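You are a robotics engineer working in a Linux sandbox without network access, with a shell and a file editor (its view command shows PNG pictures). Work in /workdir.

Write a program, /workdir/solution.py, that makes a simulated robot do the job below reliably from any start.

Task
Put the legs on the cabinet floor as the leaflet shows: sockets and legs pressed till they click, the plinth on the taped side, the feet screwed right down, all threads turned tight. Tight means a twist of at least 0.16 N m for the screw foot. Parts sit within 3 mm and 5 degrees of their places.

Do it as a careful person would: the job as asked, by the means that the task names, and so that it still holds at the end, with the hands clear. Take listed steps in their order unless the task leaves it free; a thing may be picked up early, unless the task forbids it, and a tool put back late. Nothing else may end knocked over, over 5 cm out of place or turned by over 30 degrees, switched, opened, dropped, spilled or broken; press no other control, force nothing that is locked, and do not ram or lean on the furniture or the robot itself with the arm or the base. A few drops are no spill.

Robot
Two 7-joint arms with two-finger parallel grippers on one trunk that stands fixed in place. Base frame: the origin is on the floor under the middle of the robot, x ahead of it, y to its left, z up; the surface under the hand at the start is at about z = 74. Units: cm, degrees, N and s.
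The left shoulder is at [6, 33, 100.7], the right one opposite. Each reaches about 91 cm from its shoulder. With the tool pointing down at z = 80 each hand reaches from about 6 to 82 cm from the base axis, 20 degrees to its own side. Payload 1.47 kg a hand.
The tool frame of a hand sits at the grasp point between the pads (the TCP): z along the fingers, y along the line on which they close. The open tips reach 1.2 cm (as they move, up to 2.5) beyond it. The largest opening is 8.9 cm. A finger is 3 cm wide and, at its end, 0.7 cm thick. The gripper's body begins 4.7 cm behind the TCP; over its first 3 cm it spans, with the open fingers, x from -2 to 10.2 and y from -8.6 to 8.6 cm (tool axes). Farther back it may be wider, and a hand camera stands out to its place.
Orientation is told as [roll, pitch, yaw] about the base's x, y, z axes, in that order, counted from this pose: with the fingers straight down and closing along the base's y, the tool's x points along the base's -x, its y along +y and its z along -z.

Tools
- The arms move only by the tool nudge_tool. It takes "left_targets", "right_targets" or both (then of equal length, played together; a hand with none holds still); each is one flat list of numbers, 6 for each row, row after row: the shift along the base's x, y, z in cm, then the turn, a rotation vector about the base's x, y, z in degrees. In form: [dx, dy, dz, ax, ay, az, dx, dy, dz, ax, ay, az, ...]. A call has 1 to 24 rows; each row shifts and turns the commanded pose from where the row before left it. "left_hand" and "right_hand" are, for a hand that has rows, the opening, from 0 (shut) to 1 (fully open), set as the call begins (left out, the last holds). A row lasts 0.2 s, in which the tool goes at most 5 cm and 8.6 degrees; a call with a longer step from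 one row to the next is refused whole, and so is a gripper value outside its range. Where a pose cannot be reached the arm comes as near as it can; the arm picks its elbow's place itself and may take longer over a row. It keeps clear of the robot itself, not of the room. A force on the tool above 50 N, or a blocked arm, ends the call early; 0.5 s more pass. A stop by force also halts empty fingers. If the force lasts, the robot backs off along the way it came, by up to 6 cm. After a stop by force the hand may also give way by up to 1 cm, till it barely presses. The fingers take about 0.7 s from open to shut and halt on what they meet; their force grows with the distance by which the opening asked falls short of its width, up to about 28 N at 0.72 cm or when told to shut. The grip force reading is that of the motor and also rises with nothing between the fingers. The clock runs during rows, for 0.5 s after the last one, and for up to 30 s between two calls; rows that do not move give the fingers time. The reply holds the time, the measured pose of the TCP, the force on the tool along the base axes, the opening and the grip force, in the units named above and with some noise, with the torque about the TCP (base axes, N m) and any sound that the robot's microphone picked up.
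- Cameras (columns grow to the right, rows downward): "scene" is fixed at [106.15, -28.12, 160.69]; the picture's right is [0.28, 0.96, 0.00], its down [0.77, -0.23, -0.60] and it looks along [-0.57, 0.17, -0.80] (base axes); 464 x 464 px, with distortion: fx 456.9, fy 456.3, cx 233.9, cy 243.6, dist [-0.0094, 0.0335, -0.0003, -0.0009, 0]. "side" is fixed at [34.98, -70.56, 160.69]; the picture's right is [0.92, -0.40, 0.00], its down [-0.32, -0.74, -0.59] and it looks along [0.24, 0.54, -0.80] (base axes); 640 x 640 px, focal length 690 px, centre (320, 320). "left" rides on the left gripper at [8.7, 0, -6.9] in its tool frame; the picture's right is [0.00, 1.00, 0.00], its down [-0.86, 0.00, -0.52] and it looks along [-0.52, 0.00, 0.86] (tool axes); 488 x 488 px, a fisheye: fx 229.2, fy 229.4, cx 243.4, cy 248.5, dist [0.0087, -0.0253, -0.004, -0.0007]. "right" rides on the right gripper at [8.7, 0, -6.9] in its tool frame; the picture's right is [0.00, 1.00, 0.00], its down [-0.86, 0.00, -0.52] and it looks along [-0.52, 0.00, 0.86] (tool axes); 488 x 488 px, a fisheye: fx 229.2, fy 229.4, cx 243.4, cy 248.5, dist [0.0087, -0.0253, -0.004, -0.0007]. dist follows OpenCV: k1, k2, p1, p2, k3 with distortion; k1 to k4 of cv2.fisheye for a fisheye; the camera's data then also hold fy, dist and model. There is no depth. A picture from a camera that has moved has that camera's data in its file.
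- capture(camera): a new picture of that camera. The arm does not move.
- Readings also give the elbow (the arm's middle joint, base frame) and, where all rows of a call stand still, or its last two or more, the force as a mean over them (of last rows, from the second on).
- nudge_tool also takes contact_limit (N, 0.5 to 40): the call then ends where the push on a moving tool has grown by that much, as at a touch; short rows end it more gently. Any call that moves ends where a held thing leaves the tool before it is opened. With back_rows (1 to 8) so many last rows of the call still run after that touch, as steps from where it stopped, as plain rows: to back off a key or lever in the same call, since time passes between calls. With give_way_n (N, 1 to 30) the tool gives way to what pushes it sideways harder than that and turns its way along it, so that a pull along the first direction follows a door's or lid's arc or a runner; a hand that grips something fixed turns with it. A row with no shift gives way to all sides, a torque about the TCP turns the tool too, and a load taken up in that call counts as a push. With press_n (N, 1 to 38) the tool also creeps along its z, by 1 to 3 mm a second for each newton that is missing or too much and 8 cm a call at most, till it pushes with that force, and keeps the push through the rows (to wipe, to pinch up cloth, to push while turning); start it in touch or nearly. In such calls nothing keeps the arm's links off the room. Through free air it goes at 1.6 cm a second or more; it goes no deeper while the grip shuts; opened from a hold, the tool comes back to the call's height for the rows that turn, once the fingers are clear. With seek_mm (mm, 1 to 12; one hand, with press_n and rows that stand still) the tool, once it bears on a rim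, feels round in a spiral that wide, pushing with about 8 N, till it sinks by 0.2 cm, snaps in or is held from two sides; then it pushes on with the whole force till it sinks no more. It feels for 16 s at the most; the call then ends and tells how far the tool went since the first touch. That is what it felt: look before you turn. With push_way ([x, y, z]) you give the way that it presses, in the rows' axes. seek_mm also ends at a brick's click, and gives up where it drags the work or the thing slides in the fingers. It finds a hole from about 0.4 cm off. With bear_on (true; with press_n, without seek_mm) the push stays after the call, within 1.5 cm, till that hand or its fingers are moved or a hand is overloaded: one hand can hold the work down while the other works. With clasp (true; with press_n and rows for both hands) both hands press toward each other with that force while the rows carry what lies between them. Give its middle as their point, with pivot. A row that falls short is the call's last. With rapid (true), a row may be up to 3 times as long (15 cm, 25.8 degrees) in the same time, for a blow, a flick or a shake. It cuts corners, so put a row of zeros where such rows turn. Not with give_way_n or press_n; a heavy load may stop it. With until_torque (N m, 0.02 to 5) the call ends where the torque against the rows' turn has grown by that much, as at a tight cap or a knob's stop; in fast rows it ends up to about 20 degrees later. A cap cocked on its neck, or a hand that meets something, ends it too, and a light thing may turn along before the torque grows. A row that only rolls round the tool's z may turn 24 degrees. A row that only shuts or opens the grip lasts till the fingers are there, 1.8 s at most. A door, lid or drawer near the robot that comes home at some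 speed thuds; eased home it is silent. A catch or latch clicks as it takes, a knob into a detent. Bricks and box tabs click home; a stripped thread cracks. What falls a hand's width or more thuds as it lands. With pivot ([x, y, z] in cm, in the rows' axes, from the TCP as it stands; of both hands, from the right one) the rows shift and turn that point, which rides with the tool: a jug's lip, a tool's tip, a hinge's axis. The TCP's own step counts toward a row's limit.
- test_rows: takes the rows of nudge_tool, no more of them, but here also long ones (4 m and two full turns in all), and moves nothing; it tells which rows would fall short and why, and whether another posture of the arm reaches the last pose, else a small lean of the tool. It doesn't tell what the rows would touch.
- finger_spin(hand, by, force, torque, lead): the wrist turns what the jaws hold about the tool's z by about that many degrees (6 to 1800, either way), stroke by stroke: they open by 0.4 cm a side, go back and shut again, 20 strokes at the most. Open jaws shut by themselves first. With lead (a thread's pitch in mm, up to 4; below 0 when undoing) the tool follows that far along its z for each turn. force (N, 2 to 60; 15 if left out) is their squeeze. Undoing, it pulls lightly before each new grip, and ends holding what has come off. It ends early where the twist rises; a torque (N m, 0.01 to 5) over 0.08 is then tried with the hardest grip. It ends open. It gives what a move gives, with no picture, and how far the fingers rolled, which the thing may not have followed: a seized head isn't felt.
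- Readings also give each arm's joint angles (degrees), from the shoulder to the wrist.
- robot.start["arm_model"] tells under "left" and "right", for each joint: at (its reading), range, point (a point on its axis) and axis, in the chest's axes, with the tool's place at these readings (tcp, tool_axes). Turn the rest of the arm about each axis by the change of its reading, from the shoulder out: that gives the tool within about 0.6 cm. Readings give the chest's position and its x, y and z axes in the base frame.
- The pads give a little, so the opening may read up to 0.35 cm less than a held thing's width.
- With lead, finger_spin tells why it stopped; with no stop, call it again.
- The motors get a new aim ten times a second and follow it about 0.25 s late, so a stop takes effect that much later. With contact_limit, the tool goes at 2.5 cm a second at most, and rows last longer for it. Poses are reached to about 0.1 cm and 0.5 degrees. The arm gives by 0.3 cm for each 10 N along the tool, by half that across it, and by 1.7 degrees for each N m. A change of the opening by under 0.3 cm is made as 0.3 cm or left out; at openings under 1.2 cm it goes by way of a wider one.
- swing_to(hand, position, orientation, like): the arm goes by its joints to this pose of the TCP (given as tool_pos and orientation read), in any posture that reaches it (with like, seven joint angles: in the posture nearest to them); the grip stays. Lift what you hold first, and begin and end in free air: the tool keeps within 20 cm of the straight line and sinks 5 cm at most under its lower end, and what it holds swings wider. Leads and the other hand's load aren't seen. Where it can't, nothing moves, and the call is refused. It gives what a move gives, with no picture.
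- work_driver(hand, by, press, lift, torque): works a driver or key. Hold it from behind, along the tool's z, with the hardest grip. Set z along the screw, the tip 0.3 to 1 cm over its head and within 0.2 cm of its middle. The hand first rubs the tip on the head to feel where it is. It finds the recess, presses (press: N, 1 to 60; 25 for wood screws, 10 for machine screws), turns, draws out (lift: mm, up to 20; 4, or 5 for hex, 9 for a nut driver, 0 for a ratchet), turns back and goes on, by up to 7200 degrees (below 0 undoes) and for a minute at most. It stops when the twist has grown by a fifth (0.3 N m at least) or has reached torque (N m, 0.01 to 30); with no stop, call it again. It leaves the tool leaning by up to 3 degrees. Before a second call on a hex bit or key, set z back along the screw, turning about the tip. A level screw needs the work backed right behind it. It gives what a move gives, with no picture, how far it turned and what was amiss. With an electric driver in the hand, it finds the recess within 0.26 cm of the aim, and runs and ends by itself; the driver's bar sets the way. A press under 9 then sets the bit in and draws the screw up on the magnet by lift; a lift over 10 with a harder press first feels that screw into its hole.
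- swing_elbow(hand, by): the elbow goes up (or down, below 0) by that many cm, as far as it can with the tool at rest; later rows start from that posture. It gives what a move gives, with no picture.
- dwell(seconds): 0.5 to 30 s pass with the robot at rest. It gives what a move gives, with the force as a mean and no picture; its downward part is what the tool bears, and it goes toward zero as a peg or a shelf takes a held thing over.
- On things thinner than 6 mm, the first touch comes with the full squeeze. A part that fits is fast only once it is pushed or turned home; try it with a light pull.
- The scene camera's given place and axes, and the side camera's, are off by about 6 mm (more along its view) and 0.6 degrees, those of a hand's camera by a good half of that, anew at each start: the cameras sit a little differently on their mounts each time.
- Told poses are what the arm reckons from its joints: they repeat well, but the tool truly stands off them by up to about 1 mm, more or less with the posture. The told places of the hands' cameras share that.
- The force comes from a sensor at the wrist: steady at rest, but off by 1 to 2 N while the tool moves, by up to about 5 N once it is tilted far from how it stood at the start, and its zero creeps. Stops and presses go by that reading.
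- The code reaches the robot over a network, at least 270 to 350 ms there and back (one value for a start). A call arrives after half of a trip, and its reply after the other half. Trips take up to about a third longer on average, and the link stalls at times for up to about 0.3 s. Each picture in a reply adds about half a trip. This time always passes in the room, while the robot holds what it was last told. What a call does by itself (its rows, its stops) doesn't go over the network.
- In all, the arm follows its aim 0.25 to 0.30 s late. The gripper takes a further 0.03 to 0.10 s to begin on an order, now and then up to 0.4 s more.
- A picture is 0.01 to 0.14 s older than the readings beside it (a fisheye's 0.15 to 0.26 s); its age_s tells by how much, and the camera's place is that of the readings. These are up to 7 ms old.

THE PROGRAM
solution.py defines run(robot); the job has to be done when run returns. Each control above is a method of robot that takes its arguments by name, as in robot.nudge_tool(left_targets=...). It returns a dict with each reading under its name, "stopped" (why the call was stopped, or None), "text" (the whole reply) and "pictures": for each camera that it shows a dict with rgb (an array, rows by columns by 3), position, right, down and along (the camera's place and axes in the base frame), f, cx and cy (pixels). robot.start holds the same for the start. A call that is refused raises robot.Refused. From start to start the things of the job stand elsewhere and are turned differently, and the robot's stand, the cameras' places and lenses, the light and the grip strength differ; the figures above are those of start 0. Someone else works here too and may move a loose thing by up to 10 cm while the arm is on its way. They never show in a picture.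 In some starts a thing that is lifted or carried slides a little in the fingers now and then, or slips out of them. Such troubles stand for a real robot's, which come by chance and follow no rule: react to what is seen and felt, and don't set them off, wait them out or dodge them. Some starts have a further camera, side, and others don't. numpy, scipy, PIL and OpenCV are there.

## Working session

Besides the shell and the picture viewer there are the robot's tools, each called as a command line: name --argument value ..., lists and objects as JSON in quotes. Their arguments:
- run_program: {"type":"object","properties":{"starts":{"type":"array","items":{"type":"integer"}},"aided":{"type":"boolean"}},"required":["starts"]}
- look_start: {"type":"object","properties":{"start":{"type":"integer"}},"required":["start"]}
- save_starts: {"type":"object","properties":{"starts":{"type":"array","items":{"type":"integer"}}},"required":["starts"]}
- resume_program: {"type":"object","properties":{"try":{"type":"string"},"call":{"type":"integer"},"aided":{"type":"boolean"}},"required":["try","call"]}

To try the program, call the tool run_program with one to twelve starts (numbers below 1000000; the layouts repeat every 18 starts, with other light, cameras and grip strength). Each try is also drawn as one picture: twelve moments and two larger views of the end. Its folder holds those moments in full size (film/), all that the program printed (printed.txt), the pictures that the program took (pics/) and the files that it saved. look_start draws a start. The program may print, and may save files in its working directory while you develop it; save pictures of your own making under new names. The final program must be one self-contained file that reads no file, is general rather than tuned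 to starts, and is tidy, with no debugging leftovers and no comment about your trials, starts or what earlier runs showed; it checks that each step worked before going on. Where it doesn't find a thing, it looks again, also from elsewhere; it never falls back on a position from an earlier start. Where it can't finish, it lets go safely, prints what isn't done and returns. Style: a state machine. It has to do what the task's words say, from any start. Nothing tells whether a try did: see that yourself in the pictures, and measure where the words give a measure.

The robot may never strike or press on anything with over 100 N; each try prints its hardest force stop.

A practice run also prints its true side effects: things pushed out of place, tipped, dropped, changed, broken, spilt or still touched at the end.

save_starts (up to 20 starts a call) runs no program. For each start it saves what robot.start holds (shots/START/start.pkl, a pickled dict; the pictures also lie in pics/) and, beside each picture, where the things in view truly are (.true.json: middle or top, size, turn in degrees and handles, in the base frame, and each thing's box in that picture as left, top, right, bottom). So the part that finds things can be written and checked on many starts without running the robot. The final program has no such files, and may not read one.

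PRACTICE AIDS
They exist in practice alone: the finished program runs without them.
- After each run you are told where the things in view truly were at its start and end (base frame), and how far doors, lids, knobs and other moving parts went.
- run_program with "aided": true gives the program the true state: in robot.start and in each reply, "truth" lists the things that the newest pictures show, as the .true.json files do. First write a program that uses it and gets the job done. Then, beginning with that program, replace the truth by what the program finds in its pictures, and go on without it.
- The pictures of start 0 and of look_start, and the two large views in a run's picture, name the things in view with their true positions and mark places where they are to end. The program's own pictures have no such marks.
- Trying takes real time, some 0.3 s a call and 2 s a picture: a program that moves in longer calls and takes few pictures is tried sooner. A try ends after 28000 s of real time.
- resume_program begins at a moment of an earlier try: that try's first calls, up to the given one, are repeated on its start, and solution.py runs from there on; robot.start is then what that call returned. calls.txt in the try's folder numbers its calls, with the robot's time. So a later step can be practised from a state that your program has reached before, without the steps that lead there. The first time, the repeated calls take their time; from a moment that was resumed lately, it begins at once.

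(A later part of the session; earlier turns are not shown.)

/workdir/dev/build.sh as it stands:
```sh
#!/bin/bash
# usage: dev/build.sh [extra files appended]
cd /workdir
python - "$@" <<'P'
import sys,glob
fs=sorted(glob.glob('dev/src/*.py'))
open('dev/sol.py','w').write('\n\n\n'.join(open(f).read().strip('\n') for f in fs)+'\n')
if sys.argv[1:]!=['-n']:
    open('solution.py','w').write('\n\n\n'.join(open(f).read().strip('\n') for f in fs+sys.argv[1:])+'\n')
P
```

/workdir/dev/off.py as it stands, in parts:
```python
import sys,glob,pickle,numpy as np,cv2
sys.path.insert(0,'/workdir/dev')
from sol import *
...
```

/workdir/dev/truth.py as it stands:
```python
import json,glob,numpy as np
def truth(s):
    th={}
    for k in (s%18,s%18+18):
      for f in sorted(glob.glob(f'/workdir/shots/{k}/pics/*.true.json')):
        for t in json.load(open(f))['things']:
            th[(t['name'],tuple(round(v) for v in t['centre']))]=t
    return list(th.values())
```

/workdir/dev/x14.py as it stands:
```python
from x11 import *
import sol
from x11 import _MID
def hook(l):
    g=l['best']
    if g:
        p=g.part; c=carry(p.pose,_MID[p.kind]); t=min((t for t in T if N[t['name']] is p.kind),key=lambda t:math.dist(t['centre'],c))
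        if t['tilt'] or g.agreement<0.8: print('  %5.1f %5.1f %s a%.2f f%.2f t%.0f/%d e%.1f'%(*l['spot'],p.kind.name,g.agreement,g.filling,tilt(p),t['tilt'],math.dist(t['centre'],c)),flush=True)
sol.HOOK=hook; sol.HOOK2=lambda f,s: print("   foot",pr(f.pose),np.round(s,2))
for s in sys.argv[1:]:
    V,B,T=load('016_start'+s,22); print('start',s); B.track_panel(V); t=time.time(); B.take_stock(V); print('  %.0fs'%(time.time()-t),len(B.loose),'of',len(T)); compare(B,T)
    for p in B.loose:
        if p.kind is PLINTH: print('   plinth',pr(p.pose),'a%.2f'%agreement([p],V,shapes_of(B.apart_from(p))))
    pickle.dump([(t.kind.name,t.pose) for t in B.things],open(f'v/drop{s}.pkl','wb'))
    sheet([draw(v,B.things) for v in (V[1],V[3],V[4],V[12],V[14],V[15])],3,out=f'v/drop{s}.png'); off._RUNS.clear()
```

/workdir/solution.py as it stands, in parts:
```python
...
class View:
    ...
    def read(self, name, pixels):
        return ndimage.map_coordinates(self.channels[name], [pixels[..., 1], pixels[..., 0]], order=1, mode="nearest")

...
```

```bash
cd /workdir/dev; cat x11.py | head -40; mkdir -p /tmp/old && cp *.py truth.txt /tmp/old/ && cat keep/src_017/*.py > /tmp/old/sol.py && sed -i "s#/workdir/dev'#/tmp/old'#" /tmp/old/off.py && mkdir -p /tmp/old/v && (cd /tmp/old && python3 x14.py 6 0 > v/o.txt 2>&1 &) ; python3 x14.py 13 16; sleep 30; cat /tmp/old/v/o.txt
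```

```text
"""x11.py [starts]: find the fallen parts of the drop runs (016) and compare with the truth"""
from x6 import *
import off
_MID = {SOCKET: (0, 0, 0.85), LEG: (0, 0, 3.9), FOOT: (0, 0, 1.6), PLINTH: (0, 2.8, 3.4)}
N={'leg socket': SOCKET, 'cabinet leg': LEG, 'screw foot': FOOT, 'plinth board': PLINTH}
def tilt(p): return np.linalg.norm(tilt_of(p.pose[:3,2]))/DEG
def load(run,n=14):
    L,_=runviews(run); r=[i for i,d in enumerate(L) if d['tag']=='survey']; S=[[i for i in r if L[i]['side']==s] for s in ('left','right')]
    V=[rv(run,i) for s in S for i in s[:7]] if n==14 else [rv(run,i) for i in r]
    d=[d for d in L if d['tag']=='pick'][0]; B=bench_from(d); T=[]
    for i in r:
        for t in L[i]['truth'] or []:
            if t['name'] in N and not any(t['name']==s['name'] and math.dist(t['centre'],s['centre'])<0.5 for s in T): T.append(t)
    return V,B,T
def compare(B,T):
    left=list(B.loose)
    for t in T:
        k=N[t['name']]; p=min((p for p in left if p.kind is k),key=lambda p:math.dist(carry(p.pose,_MID[k]),t['centre']),default=None)
        e=math.dist(carry(p.pose,_MID[k]),t['centre']) if p else 9
        if e<3: left.remove(p)
        if t['centre'][2]>50 and (e>0.3 or abs(tilt(p)-t['tilt'])>5): print('   ',k.name,t['centre'],'tilt',t['tilt'],'->','MISSED' if e>=3 else 'err %.2f tilt %.0f'%(e,tilt(p)))
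    for p in left: print('    FALSE',p.kind.name,pr(p.pose))
if __name__=='__main__':
  for s in sys.argv[1:]:
    run='016_start'+s; V,B,T=load(run); t=time.time()
    B.track_panel(V); B.take_stock(V); print(s,'%.0fs'%(time.time()-t),len(B.loose),'of',len(T),[(k.name,s) for k,s in B.fitted]); compare(B,T)
    pickle.dump([(t.kind.name,t.pose) for t in B.things],open(f'v/drop{s}.pkl','wb'))
    sheet([draw(v,B.things) for v in (V[1],V[3],V[4],V[8],V[10],V[11])],3,out=f'v/drop{s}.png')
    off._RUNS.clear()
start 13
  55s 12 of 13
   plinth (58.96 -18.73 74.24 yaw -3.0 tilt 18.5) a0.84
start 16
  50s 9 of 13
    foot [50.1, -43.7, 76.3] tilt 0 -> MISSED
    socket [60.8, 7.5, 78.3] tilt 23 -> MISSED
    leg [65.7, 3.1, 79.4] tilt 10 -> MISSED
   plinth (58.43 -49.30 76.78 yaw -10.6 tilt 29.3) a0.83
```

```bash
sleep 20; cat /tmp/old/v/o.txt; cd /tmp/old; python3 x14.py 16
```

```text
start 6
  70s 9 of 13
    plinth [45.4, -26.8, 80.3] tilt 102 -> MISSED
    leg [60.6, -2.2, 79.7] tilt 0 -> MISSED
    foot [52.8, -36.0, 76.4] tilt 5 -> MISSED
    foot [83.4, -62.5, 75.6] tilt 49 -> err 0.33 tilt 45
    leg [76.2, 12.0, 75.4] tilt 90 -> MISSED
    foot [60.7, -28.9, 76.6] tilt 149 -> err 0.21 tilt 154
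start 0
  96s 11 of 13
    plinth [65.1, -31.7, 80.9] tilt 80 -> MISSED
    foot [52.8, -36.3, 76.3] tilt 0 -> err 1.87 tilt 177
    foot [60.2, -36.3, 76.4] tilt 5 -> MISSED
    foot [67.6, -36.2, 76.5] tilt 9 -> err 1.87 tilt 170
start 16
  53s 9 of 13
    foot [50.1, -43.7, 76.3] tilt 0 -> MISSED
    socket [60.8, 7.5, 78.3] tilt 23 -> MISSED
    leg [65.7, 3.1, 79.4] tilt 10 -> MISSED
   plinth (58.43 -49.30 76.78 yaw -10.6 tilt 29.3) a0.83
```

```bash
cd /workdir; cp -r dev/src dev/keep/src_018; dev/build.sh; wc -l solution.py; awk '{ if (length($0)>125) print FILENAME": "FNR": "length($0) }' solution.py; grep -nE "HOOK|pickle|open\(|truth|start [0-9]|trial[s ]" solution.py | head -20; python3 -m pyflakes solution.py 2>&1 | head; python3 -c "import ast,sys; ast.parse(open('solution.py').read()); print('ok')"
```

```text
2205 solution.py
solution.py: 228: 126
solution.py: 1621: 128
solution.py: 1660: 127
solution.py: 1825: 128
solution.py: 2034: 128
903:    trials = [(0, steady, 0.3, 0)] + [(drop, steady, 0.3, 0.12) for drop in (0.45, 0.85, 1.25)]
904:    trials += [(drop, loose, 1.0, 0.1) for drop in ((0,) if part.kind is PLINTH else (0, -0.7))] * has_touched
906:    for drop, slack, reach, doubt in trials:
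907:        trial = Thing(part.kind, shifted(part.pose, -Z * drop))
1564:        trial = Thing(part.kind, part.pose)
python3.13: No module named pyflakes
ok
```

run_program --starts '[100,101,102,103,104,105,106,107,108,109,110,111]'

```text
start 100: the program ran to its end; ended at 1457 s after 665 calls; force stops 0; side effects: none; picture: runs/018_start100/film.png
truly, at the start (base frame, cm): cabinet floor panel middle [58.6, -18.2, 74.9], turned -96.0 degrees; plinth board middle [61.1, -50.3, 79.8], turned -1.0 degrees; leg socket middle [50.4, 14.3, 77.2], turned -90.0 degrees; cabinet leg middle [50.4, 3.5, 79.3], turned -90.0 degrees; screw foot middle [50.1, -40.4, 76.3], turned -91.0 degrees; leg socket middle [57.8, 14.3, 77.2], turned -90.0 degrees; cabinet leg middle [57.8, 3.5, 79.3], turned -90.0 degrees; screw foot middle [57.5, -40.5, 76.3], turned -91.0 degrees; leg socket middle [65.2, 14.3, 77.2], turned -90.0 degrees; cabinet leg middle [65.2, 3.5, 79.3], turned -90.0 degrees; screw foot middle [64.9, -40.6, 76.3], turned -91.0 degrees; leg socket middle [72.6, 14.3, 77.2], turned -90.0 degrees; cabinet leg middle [79.3, 11.7, 75.4], turned -4.0 degrees; screw foot middle [72.3, -40.6, 76.3], turned -91.0 degrees; leg board middle [61.5, 9.5, 75.2], turned -90.0 degrees
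truly, at the end (base frame, cm): cabinet floor panel middle [57.9, -17.9, 74.9], turned -94.0 degrees; plinth board middle [48.8, -17.1, 79.2], turned -94.0 degrees; leg socket middle [49.7, -26.7, 76.7], turned -94.0 degrees; cabinet leg middle [65.7, -28.0, 80.1], turned -124.0 degrees; screw foot middle [51.2, -7.9, 83.9], turned -62.0 degrees; leg socket middle [65.7, -28.0, 76.7], turned -94.0 degrees; cabinet leg middle [67.1, -9.1, 80.1], turned -104.0 degrees; screw foot middle [65.7, -28.0, 83.9], turned -73.0 degrees; leg socket middle [51.2, -7.9, 76.6], turned -94.0 degrees; cabinet leg middle [51.2, -7.9, 80.1], turned -104.0 degrees; screw foot middle [49.7, -26.7, 83.9], turned -74.0 degrees; leg socket middle [67.1, -9.1, 76.6], turned -94.0 degrees; cabinet leg middle [49.7, -26.7, 80.1], turned 0.0 degrees; screw foot middle [67.1, -9.1, 83.9], turned -55.0 degrees; foot board middle [61.2, -46.7, 76.1], turned -91.0 degrees
The job is done.

start 101: the program ran to its end; ended at 1579 s after 684 calls; force stops 0; side effects: none; picture: runs/018_start101/film.png
truly, at the start (base frame, cm): cabinet floor panel middle [59.7, -8.3, 74.9], turned -93.0 degrees; plinth board middle [54.6, -39.8, 79.8], turned 2.0 degrees; leg socket middle [47.2, 25.1, 77.2], turned -91.0 degrees; cabinet leg middle [47.0, 14.3, 79.3], turned -91.0 degrees; screw foot middle [43.2, -30.4, 76.3], turned -88.0 degrees; leg socket middle [54.6, 25.0, 77.2], turned -91.0 degrees; cabinet leg middle [54.4, 14.2, 79.3], turned -91.0 degrees; screw foot middle [50.6, -30.1, 76.3], turned -88.0 degrees; leg socket middle [62.0, 24.8, 77.2], turned -91.0 degrees; cabinet leg middle [61.8, 14.0, 79.3], turned -91.0 degrees; screw foot middle [58.0, -29.9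, 76.3], turned -88.0 degrees; leg socket middle [69.4, 24.6, 77.2], turned -91.0 degrees; cabinet leg middle [69.2, 13.8, 79.3], turned -91.0 degrees; screw foot middle [74.1, -39.7, 75.6], turned 7.0 degrees; leg board middle [58.2, 20.1, 75.2], turned -91.0 degrees; foot board middle [54.5, -36.2, 76.1], turned -88.0 degrees
truly, at the end (base frame, cm): cabinet floor panel middle [59.5, -6.6, 74.9], turned -96.0 degrees; plinth board middle [50.3, -5.6, 79.2], turned -96.0 degrees; leg socket middle [66.9, -16.9, 76.7], turned -96.0 degrees; cabinet leg middle [66.9, -16.8, 80.1], turned -117.0 degrees; screw foot middle [51.0, -15.2, 83.9], turned -64.0 degrees; leg socket middle [53.0, 3.6, 76.7], turned -96.0 degrees; cabinet leg middle [51.0, -15.2, 80.1], turned -117.0 degrees; screw foot middle [66.9, -16.8, 83.9], turned -74.0 degrees; leg socket middle [51.0, -15.2, 76.6], turned -96.0 degrees; cabinet leg middle [68.9, 2.0, 80.1], turned -97.0 degrees; screw foot middle [53.0, 3.7, 83.9], turned -54.0 degrees; leg socket middle [68.9, 2.0, 76.6], turned -96.0 degrees; cabinet leg middle [53.0, 3.6, 80.1], turned -107.0 degrees; screw foot middle [68.9, 2.0, 83.9], turned 68.0 degrees; foot board middle [54.5, -36.2, 76.1], turned -88.0 degrees; leg board middle [58.2, 20.1, 75.2], turned -91.0 degrees
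The job is done.

start 102: the program ran to its end; ended at 1539 s after 672 calls; force stops 1, the hardest at 50 N; side effects: none; picture: runs/018_start102/film.png
truly, at the start (base frame, cm): cabinet floor panel middle [59.6, -13.3, 74.9], turned -92.0 degrees; plinth board middle [55.5, -45.9, 79.8], turned -3.0 degrees; leg socket middle [45.4, 19.3, 77.2], turned -90.0 degrees; cabinet leg middle [45.4, 8.5, 79.3], turned -90.0 degrees; screw foot middle [44.9, -35.6, 76.3], turned -93.0 degrees; leg socket middle [52.8, 19.3, 77.2], turned -90.0 degrees; cabinet leg middle [52.8, 8.5, 79.3], turned -90.0 degrees; screw foot middle [52.3, -36.0, 76.3], turned -93.0 degrees; leg socket middle [60.2, 19.3, 77.2], turned -90.0 degrees; cabinet leg middle [60.2, 8.5, 79.3], turned -90.0 degrees; screw foot middle [59.7, -36.3, 76.3], turned -93.0 degrees; leg socket middle [67.6, 19.3, 77.2], turned -90.0 degrees; cabinet leg middle [75.4, 12.7, 75.4], turned 126.0 degrees; screw foot middle [67.1, -36.7, 76.3], turned -93.0 degrees; leg board middle [56.5, 14.5, 75.2], turned -90.0 degrees; foot board middle [55.7, -42.3, 76.1], turned -93.0 degrees
truly, at the end (base frame, cm): cabinet floor panel middle [58.8, -12.8, 74.9], turned -94.0 degrees; plinth board middle [49.7, -12.1, 79.2], turned -94.0 degrees; leg socket middle [50.6, -21.7, 76.7], turned -94.0 degrees; cabinet leg middle [66.6, -22.8, 80.1], turned -135.0 degrees; screw foot middle [66.6, -22.8, 83.9], turned -87.0 degrees; leg socket middle [66.6, -22.8, 76.6], turned -94.0 degrees; cabinet leg middle [67.9, -3.9, 80.1], turned -104.0 degrees; screw foot middle [50.6, -21.7, 83.9], turned -78.0 degrees; leg socket middle [52.0, -2.8, 76.7], turned -94.0 degrees; cabinet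 leg middle [52.0, -2.8, 80.1], turned -104.0 degrees; screw foot middle [52.0, -2.8, 83.9], turned -57.0 degrees; leg socket middle [67.9, -3.9, 76.6], turned -94.0 degrees; cabinet leg middle [50.6, -21.7, 80.1], turned -14.0 degrees; screw foot middle [67.9, -3.9, 83.9], turned -67.0 degrees; foot board middle [55.7, -42.3, 76.1], turned -93.0 degrees; leg board middle [56.5, 14.5, 75.2], turned -90.0 degrees
The job is done.

start 103: the program ran to its end; ended at 1511 s after 677 calls; force stops 2, the hardest at 54 N; side effects: none; picture: runs/018_start103/film.png
truly, at the start (base frame, cm): cabinet floor panel middle [55.8, -2.2, 74.9], turned -1.0 degrees; plinth board middle [57.8, -34.8, 79.8], turned -3.0 degrees; leg socket middle [45.9, 29.4, 77.2], turned -90.0 degrees; cabinet leg middle [46.0, 18.6, 79.3], turned -90.0 degrees; screw foot middle [47.2, -24.4, 76.3], turned -93.0 degrees; leg socket middle [53.3, 29.5, 77.2], turned -90.0 degrees; cabinet leg middle [53.4, 18.7, 79.3], turned -90.0 degrees; screw foot middle [54.6, -24.8, 76.3], turned -93.0 degrees; leg socket middle [60.7, 29.5, 77.2], turned -90.0 degrees; cabinet leg middle [60.8, 18.7, 79.3], turned -90.0 degrees; screw foot middle [62.0, -25.2, 76.3], turned -93.0 degrees; leg socket middle [68.1, 29.5, 77.2], turned -90.0 degrees; cabinet leg middle [74.9, 17.4, 75.4], turned -14.0 degrees; screw foot middle [69.4, -25.6, 76.3], turned -93.0 degrees; leg board middle [57.1, 24.7, 75.2], turned -90.0 degrees; foot board middle [58.0, -31.2, 76.1], turned -93.0 degrees
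truly, at the end (base frame, cm): cabinet floor panel middle [56.1, -2.8, 74.9], turned 0.0 degrees; plinth board middle [56.1, -12.0, 79.2], turned 0.0 degrees; leg socket middle [65.6, 5.7, 76.6], turned -180.0 degrees; cabinet leg middle [65.6, -10.3, 80.1], turned -109.0 degrees; screw foot middle [65.6, 5.7, 83.9], turned -63.0 degrees; leg socket middle [46.6, -10.3, 76.7], turned -180.0 degrees; cabinet leg middle [65.6, 5.7, 80.1], turned -91.0 degrees; screw foot middle [65.6, -10.3, 83.9], turned -103.0 degrees; leg socket middle [46.6, 5.7, 76.7], turned -180.0 degrees; cabinet leg middle [46.7, 5.7, 80.1], turned -109.0 degrees; screw foot middle [46.6, -10.4, 83.9], turned -63.0 degrees; leg socket middle [65.6, -10.3, 76.7], turned -180.0 degrees; cabinet leg middle [46.6, -10.4, 80.1], turned 91.0 degrees; screw foot middle [46.7, 5.7, 83.9], turned -83.0 degrees; foot board middle [58.0, -31.2, 76.1], turned -93.0 degrees; leg board middle [57.1, 24.7, 75.2], turned -90.0 degrees
The job is done.

start 104: the program ran to its end; ended at 1603 s after 699 calls; force stops 0; side effects: none; picture: runs/018_start104/film.png
truly, at the start (base frame, cm): cabinet floor panel middle [68.6, -3.9, 74.9], turned -91.0 degrees; plinth board middle [67.0, -36.7, 79.8], turned 9.0 degrees; leg socket middle [55.4, 29.3, 77.2], turned -90.0 degrees; cabinet leg middle [55.4, 18.5, 79.3], turned -90.0 degrees; screw foot middle [54.6, -28.7, 76.3], turned -81.0 degrees; leg socket middle [62.8, 29.3, 77.2], turned -90.0 degrees; cabinet leg middle [62.8, 18.5, 79.3], turned -90.0 degrees; screw foot middle [61.9, -27.6, 76.3], turned -81.0 degrees; leg socket middle [70.2, 29.3, 77.2], turned -90.0 degrees; cabinet leg middle [70.2, 18.5, 79.3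], turned -90.0 degrees; screw foot middle [69.2, -26.5, 76.3], turned -81.0 degrees; leg socket middle [77.6, 29.3, 77.2], turned -90.0 degrees; cabinet leg middle [89.1, 19.0, 75.4], turned 76.0 degrees; screw foot middle [76.5, -25.4, 76.3], turned -81.0 degrees; foot board middle [66.5, -33.2, 76.1], turned -81.0 degrees; leg board middle [66.5, 24.5, 75.2], turned -90.0 degrees
truly, at the end (base frame, cm): cabinet floor panel middle [67.7, -4.7, 74.9], turned -92.0 degrees; plinth board middle [58.4, -4.4, 79.2], turned -92.0 degrees; leg socket middle [75.8, -14.5, 76.7], turned -92.0 degrees; cabinet leg middle [75.8, -14.5, 80.1], turned -123.0 degrees; screw foot middle [76.6, 4.5, 83.9], turned -54.0 degrees; leg socket middle [60.6, 5.1, 76.7], turned -92.0 degrees; cabinet leg middle [60.6, 5.0, 80.1], turned -112.0 degrees; screw foot middle [60.6, 5.0, 83.9], turned -54.0 degrees; leg socket middle [59.8, -13.9, 76.7], turned -92.0 degrees; cabinet leg middle [59.8, -13.9, 80.1], turned -121.0 degrees; screw foot middle [59.8, -13.9, 83.9], turned -74.0 degrees; leg socket middle [76.6, 4.5, 76.6], turned -92.0 degrees; cabinet leg middle [76.6, 4.5, 80.1], turned -123.0 degrees; screw foot middle [75.8, -14.5, 83.9], turned -84.0 degrees; foot board middle [66.5, -33.2, 76.1], turned -81.0 degrees; leg board middle [66.5, 24.5, 75.2], turned -90.0 degrees
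The job is done.

start 105: the program ran to its end; ended at 816 s after 376 calls; force stops 0; side effects: none; picture: runs/018_start105/film.png
truly, at the start (base frame, cm): cabinet floor panel middle [49.2, -18.3, 74.9], turned -101.0 degrees; plinth board middle [51.5, -51.1, 79.8], turned 0.0 degrees; leg socket middle [42.4, 16.0, 77.2], turned -90.0 degrees; cabinet leg middle [42.5, 5.2, 79.3], turned -90.0 degrees; screw foot middle [40.4, -41.3, 76.3], turned -90.0 degrees; leg socket middle [49.8, 16.1, 77.2], turned -90.0 degrees; cabinet leg middle [49.9, 5.3, 79.3], turned -90.0 degrees; screw foot middle [47.8, -41.3, 76.3], turned -90.0 degrees; leg socket middle [57.2, 16.1, 77.2], turned -90.0 degrees; cabinet leg middle [57.3, 5.3, 79.3], turned -90.0 degrees; screw foot middle [55.2, -41.3, 76.3], turned -90.0 degrees; leg socket middle [64.6, 16.2, 77.2], turned -90.0 degrees; cabinet leg middle [71.8, 15.6, 75.4], turned 30.0 degrees; screw foot middle [62.6, -41.3, 76.3], turned -90.0 degrees; leg board middle [53.6, 11.3, 75.2], turned -90.0 degrees; foot board middle [51.5, -47.5, 76.1], turned -90.0 degrees
truly, at the end (base frame, cm): cabinet floor panel middle [47.6, -18.3, 74.9], turned -104.0 degrees; plinth board middle [51.5, -51.1, 79.8], turned 0.0 degrees; leg socket middle [58.2, -11.1, 76.7], turned -104.0 degrees; cabinet leg middle [42.6, -7.3, 80.1], turned -94.0 degrees; screw foot middle [40.4, -41.3, 76.3], turned -90.0 degrees; leg socket middle [53.5, -29.5, 76.7], turned -104.0 degrees; cabinet leg middle [58.2, -11.1, 80.1], turned -103.0 degrees; screw foot middle [47.8, -41.3, 76.3], turned -90.0 degrees; leg socket middle [38.0, -25.7, 76.6], turned -104.0 degrees; cabinet leg middle [53.5, -29.5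, 80.1], turned -122.0 degrees; screw foot middle [55.2, -41.3, 76.3], turned -90.0 degrees; leg socket middle [42.6, -7.3, 76.7], turned -104.0 degrees; cabinet leg middle [71.8, 15.6, 75.4], turned 30.0 degrees; screw foot middle [62.6, -41.3, 76.3], turned -90.0 degrees; foot board middle [51.5, -47.5, 76.1], turned -90.0 degrees
Setback: no leg can be taken
Setback: no leg can be taken
Setback: no leg can be taken
Not fitted home: 1 x leg, 1 x plinth, 4 x foot

start 106: the program ran to its end; ended at 1496 s after 660 calls; force stops 0; side effects: none; picture: runs/018_start106/film.png
truly, at the start (base frame, cm): cabinet floor panel middle [60.0, -18.6, 74.9], turned -88.0 degrees; plinth board middle [62.2, -52.4, 79.8], turned 6.0 degrees; leg socket middle [50.4, 14.3, 77.2], turned -90.0 degrees; cabinet leg middle [50.4, 3.5, 79.3], turned -90.0 degrees; screw foot middle [50.2, -43.8, 76.3], turned -84.0 degrees; leg socket middle [57.8, 14.3, 77.2], turned -90.0 degrees; cabinet leg middle [57.8, 3.5, 79.3], turned -90.0 degrees; screw foot middle [57.6, -43.1, 76.3], turned -84.0 degrees; leg socket middle [65.2, 14.3, 77.2], turned -90.0 degrees; cabinet leg middle [65.2, 3.5, 79.3], turned -90.0 degrees; screw foot middle [64.9, -42.4, 76.3], turned -84.0 degrees; leg socket middle [72.6, 14.3, 77.2], turned -90.0 degrees; cabinet leg middle [80.1, 5.7, 75.4], turned -5.0 degrees; screw foot middle [72.3, -41.6, 76.3], turned -84.0 degrees; leg board middle [61.5, 9.5, 75.2], turned -90.0 degrees; foot board middle [61.9, -48.9, 76.1], turned -84.0 degrees
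truly, at the end (base frame, cm): cabinet floor panel middle [59.5, -18.7, 74.9], turned -89.0 degrees; plinth board middle [50.4, -18.8, 79.2], turned -89.0 degrees; leg socket middle [52.1, -28.2, 76.7], turned -89.0 degrees; cabinet leg middle [67.9, -9.2, 80.1], turned -109.0 degrees; screw foot middle [67.9, -9.2, 83.9], turned -54.0 degrees; leg socket middle [68.1, -28.1, 76.7], turned -90.0 degrees; cabinet leg middle [68.2, -28.1, 80.1], turned -128.0 degrees; screw foot middle [68.2, -28.1, 83.9], turned -74.0 degrees; leg socket middle [51.9, -9.3, 76.7], turned -89.0 degrees; cabinet leg middle [51.9, -9.3, 80.1], turned -99.0 degrees; screw foot middle [51.9, -9.3, 83.9], turned -44.0 degrees; leg socket middle [67.9, -9.2, 76.7], turned -89.0 degrees; cabinet leg middle [52.1, -28.3, 80.1], turned 62.0 degrees; screw foot middle [52.1, -28.3, 83.9], turned -74.0 degrees; foot board middle [61.9, -48.9, 76.1], turned -84.0 degrees
The job is done.

start 107: the program ran to its end; ended at 1724 s after 759 calls; force stops 0; side effects: none; picture: runs/018_start107/film.png
truly, at the start (base frame, cm): cabinet floor panel middle [56.6, -13.5, 74.9], turned -8.0 degrees; plinth board middle [56.5, -46.1, 79.8], turned 0.0 degrees; leg socket middle [45.4, 19.3, 77.2], turned -90.0 degrees; cabinet leg middle [45.4, 8.5, 79.3], turned -90.0 degrees; screw foot middle [39.4, -36.4, 75.6], turned 23.0 degrees; leg socket middle [52.8, 19.3, 77.2], turned -90.0 degrees; cabinet leg middle [52.8, 8.5, 79.3], turned -90.0 degrees; screw foot middle [52.8, -36.3, 76.3], turned -90.0 degrees; leg socket middle [60.2, 19.3, 77.2], turned -90.0 degrees; cabinet leg middle [60.2, 8.5, 79.3], turned -90.0 degrees; screw foot middle [60.2, -36.3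, 76.3], turned -90.0 degrees; leg socket middle [67.6, 19.3, 77.2], turned -90.0 degrees; cabinet leg middle [74.0, 10.3, 75.4], turned 1.0 degrees; screw foot middle [67.6, -36.3, 76.3], turned -90.0 degrees; leg board middle [56.5, 14.5, 75.2], turned -90.0 degrees; foot board middle [56.5, -42.5, 76.1], turned -90.0 degrees
truly, at the end (base frame, cm): cabinet floor panel middle [55.9, -13.4, 74.9], turned -8.0 degrees; plinth board middle [54.8, -22.5, 79.2], turned -7.0 degrees; leg socket middle [64.4, -22.2, 76.6], turned 172.0 degrees; cabinet leg middle [64.4, -22.2, 80.1], turned -117.0 degrees; screw foot middle [66.5, -6.3, 83.9], turned 153.0 degrees; leg socket middle [66.5, -6.3, 76.6], turned -8.0 degrees; cabinet leg middle [66.5, -6.3, 80.1], turned -108.0 degrees; screw foot middle [45.6, -19.6, 83.9], turned -68.0 degrees; leg socket middle [47.7, -3.8, 76.6], turned 172.0 degrees; cabinet leg middle [47.7, -3.8, 80.1], turned 24.0 degrees; screw foot middle [47.7, -3.8, 83.9], turned -88.0 degrees; leg socket middle [45.6, -19.6, 76.7], turned 172.0 degrees; cabinet leg middle [45.6, -19.6, 80.1], turned -7.0 degrees; screw foot middle [64.4, -22.2, 83.9], turned -38.0 degrees; foot board middle [56.5, -42.5, 76.1], turned -90.0 degrees; leg board middle [56.5, 14.5, 75.2], turned -90.0 degrees
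Setback: the left arm stopped: stopped in row 1 (left hand): the held thing left the tool; the commanded pose is now the measured one
The job is done.

start 108: the program ran to its end; ended at 1496 s after 658 calls; force stops 0; side effects: none; picture: runs/018_start108/film.png
truly, at the start (base frame, cm): cabinet floor panel middle [55.1, -15.5, 74.9], turned 86.0 degrees; plinth board middle [56.5, -46.1, 79.8], turned 0.0 degrees; leg socket middle [45.4, 19.3, 77.2], turned -90.0 degrees; cabinet leg middle [45.4, 8.5, 79.3], turned -90.0 degrees; screw foot middle [45.4, -36.3, 76.3], turned -90.0 degrees; leg socket middle [52.8, 19.3, 77.2], turned -90.0 degrees; cabinet leg middle [52.8, 8.5, 79.3], turned -90.0 degrees; screw foot middle [52.8, -36.3, 76.3], turned -90.0 degrees; leg socket middle [60.2, 19.3, 77.2], turned -90.0 degrees; cabinet leg middle [60.2, 8.5, 79.3], turned -90.0 degrees; screw foot middle [60.2, -36.3, 76.3], turned -90.0 degrees; leg socket middle [67.6, 19.3, 77.2], turned -90.0 degrees; cabinet leg middle [75.1, 14.7, 75.4], turned -6.0 degrees; screw foot middle [67.6, -36.3, 76.3], turned -90.0 degrees; leg board middle [56.5, 14.5, 75.2], turned -90.0 degrees; foot board middle [56.5, -42.5, 76.1], turned -90.0 degrees
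truly, at the end (base frame, cm): cabinet floor panel middle [54.5, -15.9, 74.9], turned 81.0 degrees; plinth board middle [63.5, -17.5, 79.2], turned 81.0 degrees; leg socket middle [44.5, -23.9, 76.7], turned -99.0 degrees; cabinet leg middle [60.4, -26.5, 80.1], turned -119.0 degrees; screw foot middle [63.5, -7.8, 83.9], turned -70.0 degrees; leg socket middle [60.4, -26.5, 76.7], turned -99.0 degrees; cabinet leg middle [63.5, -7.8, 80.1], turned -109.0 degrees; screw foot middle [44.5, -23.9, 84.0], turned -80.0 degrees; leg socket middle [47.7, -5.2, 76.6], turned -99.0 degrees; cabinet leg middle [47.7, -5.2, 80.1], turned -110.0 degrees; screw foot middle [47.7, -5.2, 83.9], turned -90.0 degrees; leg socket middle [63.5, -7.8, 76.6], turned -99.0 degrees; cabinet leg middle [44.5, -23.9, 80.1], turned -6.0 degrees; screw foot middle [60.4, -26.5, 83.9], turned -60.0 degrees; foot board middle [56.5, -42.6, 76.1], turned -90.0 degrees; leg board middle [56.5, 14.5, 75.2], turned -90.0 degrees
The job is done.

start 109: the program ran to its end; ended at 1563 s after 698 calls; force stops 0; side effects: none; picture: runs/018_start109/film.png
truly, at the start (base frame, cm): cabinet floor panel middle [64.4, -1.8, 74.9], turned -93.0 degrees; plinth board middle [68.9, -35.4, 79.8], turned -1.0 degrees; leg socket middle [56.9, 32.4, 77.2], turned -95.0 degrees; cabinet leg middle [56.0, 21.6, 79.3], turned -95.0 degrees; screw foot middle [58.0, -25.4, 76.3], turned -91.0 degrees; leg socket middle [64.3, 31.8, 77.2], turned -95.0 degrees; cabinet leg middle [63.4, 21.0, 79.3], turned -95.0 degrees; screw foot middle [65.4, -25.6, 76.3], turned -91.0 degrees; leg socket middle [71.6, 31.1, 77.2], turned -95.0 degrees; cabinet leg middle [70.7, 20.4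, 79.3], turned -95.0 degrees; screw foot middle [72.8, -25.7, 76.3], turned -91.0 degrees; leg socket middle [79.0, 30.5, 77.2], turned -95.0 degrees; cabinet leg middle [85.0, 22.0, 75.4], turned 5.0 degrees; screw foot middle [80.2, -25.9, 76.3], turned -91.0 degrees; foot board middle [68.9, -31.9, 76.1], turned -91.0 degrees; leg board middle [67.5, 26.7, 75.2], turned -95.0 degrees
truly, at the end (base frame, cm): cabinet floor panel middle [63.6, -1.8, 74.9], turned -93.0 degrees; plinth board middle [54.5, -1.3, 79.2], turned -93.0 degrees; leg socket middle [55.5, -10.8, 76.7], turned -93.0 degrees; cabinet leg middle [56.7, 8.2, 80.1], turned -108.0 degrees; screw foot middle [56.7, 8.2, 83.9], turned -80.0 degrees; leg socket middle [56.7, 8.2, 76.7], turned -94.0 degrees; cabinet leg middle [55.5, -10.8, 80.1], turned -128.0 degrees; screw foot middle [71.5, -11.8, 83.9], turned -85.0 degrees; leg socket middle [72.6, 7.1, 76.6], turned -93.0 degrees; cabinet leg middle [72.6, 7.1, 80.1], turned -108.0 degrees; screw foot middle [55.5, -10.8, 83.9], turned -74.0 degrees; leg socket middle [71.5, -11.8, 76.7], turned -93.0 degrees; cabinet leg middle [71.5, -11.8, 80.1], turned -68.0 degrees; screw foot middle [72.6, 7.1, 83.9], turned -75.0 degrees; foot board middle [68.9, -31.9, 76.1], turned -91.0 degrees; leg board middle [67.5, 26.7, 75.2], turned -95.0 degrees
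The job is done.

start 110: the program ran to its end; ended at 1458 s after 659 calls; force stops 1, the hardest at 50 N; side effects: none; picture: runs/018_start110/film.png
truly, at the start (base frame, cm): cabinet floor panel middle [62.5, -19.0, 74.9], turned -90.0 degrees; plinth board middle [62.6, -51.5, 79.8], turned 11.0 degrees; leg socket middle [50.4, 14.3, 77.2], turned -90.0 degrees; cabinet leg middle [50.4, 3.5, 79.3], turned -90.0 degrees; screw foot middle [49.9, -43.9, 76.3], turned -79.0 degrees; leg socket middle [57.8, 14.3, 77.2], turned -90.0 degrees; cabinet leg middle [57.8, 3.5, 79.3], turned -90.0 degrees; screw foot middle [57.2, -42.6, 76.3], turned -79.0 degrees; leg socket middle [65.2, 14.3, 77.2], turned -90.0 degrees; cabinet leg middle [65.2, 3.5, 79.3], turned -90.0 degrees; screw foot middle [64.4, -41.2, 76.3], turned -79.0 degrees; leg socket middle [72.6, 14.3, 77.2], turned -90.0 degrees; cabinet leg middle [80.7, -1.2, 75.4], turned -15.0 degrees; screw foot middle [71.7, -39.9, 76.3], turned -79.0 degrees; leg board middle [61.5, 9.5, 75.2], turned -90.0 degrees; foot board middle [61.9, -48.0, 76.1], turned -79.0 degrees
truly, at the end (base frame, cm): cabinet floor panel middle [62.3, -20.5, 74.9], turned -90.0 degrees; plinth board middle [53.2, -20.5, 79.2], turned -90.0 degrees; leg socket middle [54.8, -30.0, 76.7], turned -90.0 degrees; cabinet leg middle [70.8, -10.9, 80.1], turned -107.0 degrees; screw foot middle [54.8, -30.0, 83.9], turned -49.0 degrees; leg socket middle [70.8, -29.9, 76.6], turned -90.0 degrees; cabinet leg middle [70.8, -29.9, 80.1], turned -130.0 degrees; screw foot middle [54.8, -11.0, 83.9], turned -55.0 degrees; leg socket middle [70.8, -10.9, 76.6], turned -90.0 degrees; cabinet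 leg middle [54.8, -11.0, 80.1], turned -100.0 degrees; screw foot middle [70.8, -10.9, 83.9], turned -49.0 degrees; leg socket middle [54.8, -11.0, 76.7], turned -90.0 degrees; cabinet leg middle [54.8, -30.0, 80.1], turned -119.0 degrees; screw foot middle [70.8, -29.9, 83.9], turned -55.0 degrees; foot board middle [61.9, -48.0, 76.1], turned -79.0 degrees
The job is done.

start 111: the program ran to its end; ended at 1469 s after 659 calls; force stops 0; side effects: none; picture: runs/018_start111/film.png
truly, at the start (base frame, cm): cabinet floor panel middle [62.0, -13.0, 74.9], turned -88.0 degrees; plinth board middle [63.8, -45.8, 79.8], turned 6.0 degrees; leg socket middle [50.4, 19.3, 77.2], turned -90.0 degrees; cabinet leg middle [50.4, 8.5, 79.3], turned -90.0 degrees; screw foot middle [51.7, -37.3, 76.3], turned -84.0 degrees; leg socket middle [57.8, 19.3, 77.2], turned -90.0 degrees; cabinet leg middle [57.8, 8.5, 79.3], turned -90.0 degrees; screw foot middle [59.0, -36.5, 76.3], turned -84.0 degrees; leg socket middle [65.2, 19.3, 77.2], turned -90.0 degrees; cabinet leg middle [65.2, 8.5, 79.3], turned -90.0 degrees; screw foot middle [66.4, -35.7, 76.3], turned -84.0 degrees; leg socket middle [72.6, 19.3, 77.2], turned -90.0 degrees; cabinet leg middle [79.7, 12.1, 75.4], turned 12.0 degrees; screw foot middle [73.8, -34.9, 76.3], turned -84.0 degrees; leg board middle [61.5, 14.5, 75.2], turned -90.0 degrees
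truly, at the end (base frame, cm): cabinet floor panel middle [60.9, -14.5, 74.9], turned -91.0 degrees; plinth board middle [51.9, -14.4, 79.2], turned -90.0 degrees; leg socket middle [53.3, -23.8, 76.7], turned -91.0 degrees; cabinet leg middle [69.3, -24.0, 80.1], turned -120.0 degrees; screw foot middle [53.5, -4.9, 83.9], turned -30.0 degrees; leg socket middle [69.3, -24.0, 76.7], turned -91.0 degrees; cabinet leg middle [69.5, -5.1, 80.1], turned -110.0 degrees; screw foot middle [69.3, -24.0, 83.9], turned -74.0 degrees; leg socket middle [53.5, -4.9, 76.6], turned -91.0 degrees; cabinet leg middle [53.5, -4.9, 80.1], turned -110.0 degrees; screw foot middle [53.3, -23.8, 83.9], turned -67.0 degrees; leg socket middle [69.5, -5.1, 76.6], turned -91.0 degrees; cabinet leg middle [53.3, -23.8, 80.1], turned 79.0 degrees; screw foot middle [69.5, -5.1, 83.9], turned -60.0 degrees; foot board middle [63.4, -42.3, 76.1], turned -84.0 degrees
The job is done.
```

View /workdir/runs/018_start105/film.png

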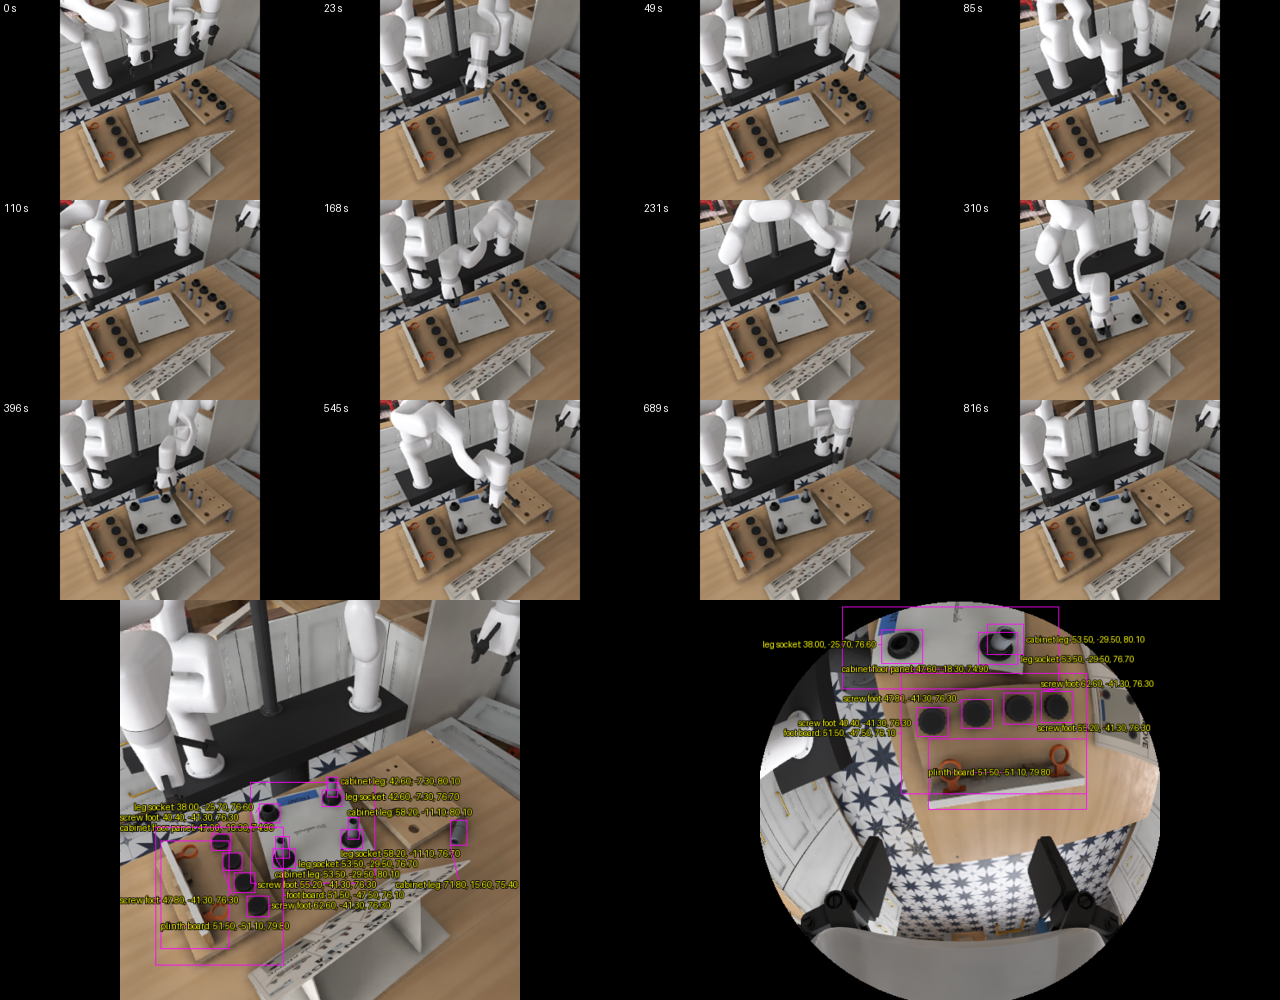

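```bash
cd /workdir; ls runs/018_start105 runs/018_start105/pics | head -20; ls runs/018_start105/pics | wc -l; cat dev/plan.py; cat dev/truth.py; ls shots
```

```text
runs/018_start105:
calls.txt
film
film.png
pics
printed.txt
solution.py

runs/018_start105/pics:
000_left.json
000_left.png
000_right.json
000_right.png
000_scene.json
000_scene.png
000_side.json
000_side.png
010_left.json
010_left.png
015_left.json
124
"""offline: plan whole jobs from the first stock of runs. usage: plan.py [layouts]"""
from off import *
import os,time,copy
class FakeArm(Arm):
    def __init__(s,side): s.side=side; s.outward=1 if side=='left' else -1; s.shoulder=np.array([6,33*s.outward,100.7])
def stocks():
    f='/workdir/dev/v/stocks.pkl'; S=pickle.load(open(f,'rb')) if os.path.exists(f) else {}
    for r in sorted(glob.glob('/workdir/runs/0[1-9]*_start*/views.pkl')):
        lay=int(r.split('start')[1].split('/')[0])%18
        if lay not in S:
            L=pickle.load(open(r,'rb')); d=[d for d in L if d['tag']=='pick']
            if d: S[lay]=d[0]['things']
    for s,(m,th) in pickle.load(open('/workdir/dev/v/found.pkl','rb')).items():
        if s%18 not in S and len(th)>=15: S[s%18]=th
    pickle.dump(S,open(f,'wb')); return S
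def bench_of(things):
    B=Bench(); T=[Thing(KINDS[n],p.copy()) for n,p in things]
    B.panel=T[0]; B.leaflet=([t for t in T if t.kind is LEAFLET] or [None])[0]
    B.boards=([t for t in T if t.kind is BOARD]+[None,None])[:2]; B.loose=[t for t in T if t.kind in ORDER]; return B
def lean(t): return round(np.linalg.norm(yaw_and_tilt(t)[1])/DEG)
ARMS=[FakeArm('left'),FakeArm('right')]
def simulate(B):
    out=[]
    for kind in ORDER:
        for _ in range(8):
            if not B.open_sites(kind): break
            m=B.next_move(ARMS,kind,[])
            if not m: out.append(kind.name[0]+':NONE'); break
            if m.cost>2.9 or m.end.site is None: out.append('%s%s%s c%.0f l%d>%d r%d>%d'%(kind.name[0],'-' if m.end.site is None else m.end.site,m.arm.side[0].upper(),m.cost,lean(m.pick),lean(m.place),m.arm.roll(m.pick)/DEG,m.arm.roll(m.place)/DEG))
            if m.end.site is None: m.start.part.pose=m.end.part.pose
            else:
                B.note_fitted(m.start.part,m.end.site,True)
                if kind is FOOT:
                    try:
                        t=best_turning(ARMS,m.start.part,obstacles_of(B.apart_from(m.start.part)),[])
                        if t.stroke<2.5 or t.stroke>4.9: out.append('stroke%d l%d'%(t.stroke/DEG+.5,lean(t.start)))
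                    except Trouble: out.append('stroke NONE')
    return out
if __name__=='__main__':
    S=stocks()
    for lay in [int(a) for a in sys.argv[1:]] or sorted(S):
        t=time.time(); print(lay,'; '.join(simulate(bench_of(S[lay]))),'(%.0fs)'%(time.time()-t),flush=True)
import json,glob,numpy as np
def truth(s):
    th={}
    for k in (s%18,s%18+18):
      for f in sorted(glob.glob(f'/workdir/shots/{k}/pics/*.true.json')):
        for t in json.load(open(f))['things']:
            th[(t['name'],tuple(round(v) for v in t['centre']))]=t
    return list(th.values())
0
1
10
11
12
13
14
15
16
17
18
19
2
20
21
22
23
24
25
26
27
28
29
3
30
31
32
33
34
35
4
5
6
7
8
9
```

save_starts --starts '[105,200,201,202,203,204,205,206,207,208,209,210,211,212,213,214,215,216,217,218]'

```text
shots/105: start.pkl, pics/000_scene.true.json, pics/000_right.true.json, pics/000_left.true.json, pics/000_side.true.json
shots/200: start.pkl, pics/000_scene.true.json, pics/000_right.true.json, pics/000_left.true.json, pics/000_side.true.json
shots/201: start.pkl, pics/000_scene.true.json, pics/000_right.true.json, pics/000_left.true.json, pics/000_side.true.json
shots/202: start.pkl, pics/000_scene.true.json, pics/000_right.true.json, pics/000_left.true.json, pics/000_side.true.json
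shots/203: start.pkl, pics/000_scene.true.json, pics/000_right.true.json, pics/000_left.true.json, pics/000_side.true.json
shots/204: start.pkl, pics/000_scene.true.json, pics/000_right.true.json, pics/000_left.true.json, pics/000_side.true.json
shots/205: start.pkl, pics/000_scene.true.json, pics/000_right.true.json, pics/000_left.true.json, pics/000_side.true.json
shots/206: start.pkl, pics/000_scene.true.json, pics/000_right.true.json, pics/000_left.true.json, pics/000_side.true.json
shots/207: start.pkl, pics/000_scene.true.json, pics/000_right.true.json, pics/000_left.true.json, pics/000_side.true.json
shots/208: start.pkl, pics/000_scene.true.json, pics/000_right.true.json, pics/000_left.true.json, pics/000_side.true.json
shots/209: start.pkl, pics/000_scene.true.json, pics/000_right.true.json, pics/000_left.true.json, pics/000_side.true.json
shots/210: start.pkl, pics/000_scene.true.json, pics/000_right.true.json, pics/000_left.true.json, pics/000_side.true.json
shots/211: start.pkl, pics/000_scene.true.json, pics/000_right.true.json, pics/000_left.true.json, pics/000_side.true.json
shots/212: start.pkl, pics/000_scene.true.json, pics/000_right.true.json, pics/000_left.true.json, pics/000_side.true.json
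shots/213: start.pkl, pics/000_scene.true.json, pics/000_right.true.json, pics/000_left.true.json, pics/000_side.true.json
shots/214: start.pkl, pics/000_scene.true.json, pics/000_right.true.json, pics/000_left.true.json, pics/000_side.true.json
shots/215: start.pkl, pics/000_scene.true.json, pics/000_right.true.json, pics/000_left.true.json, pics/000_side.true.json
shots/216: start.pkl, pics/000_scene.true.json, pics/000_right.true.json, pics/000_left.true.json, pics/000_side.true.json
shots/217: start.pkl, pics/000_scene.true.json, pics/000_right.true.json, pics/000_left.true.json, pics/000_side.true.json
shots/218: start.pkl, pics/000_scene.true.json, pics/000_right.true.json, pics/000_left.true.json, pics/000_side.true.json
```

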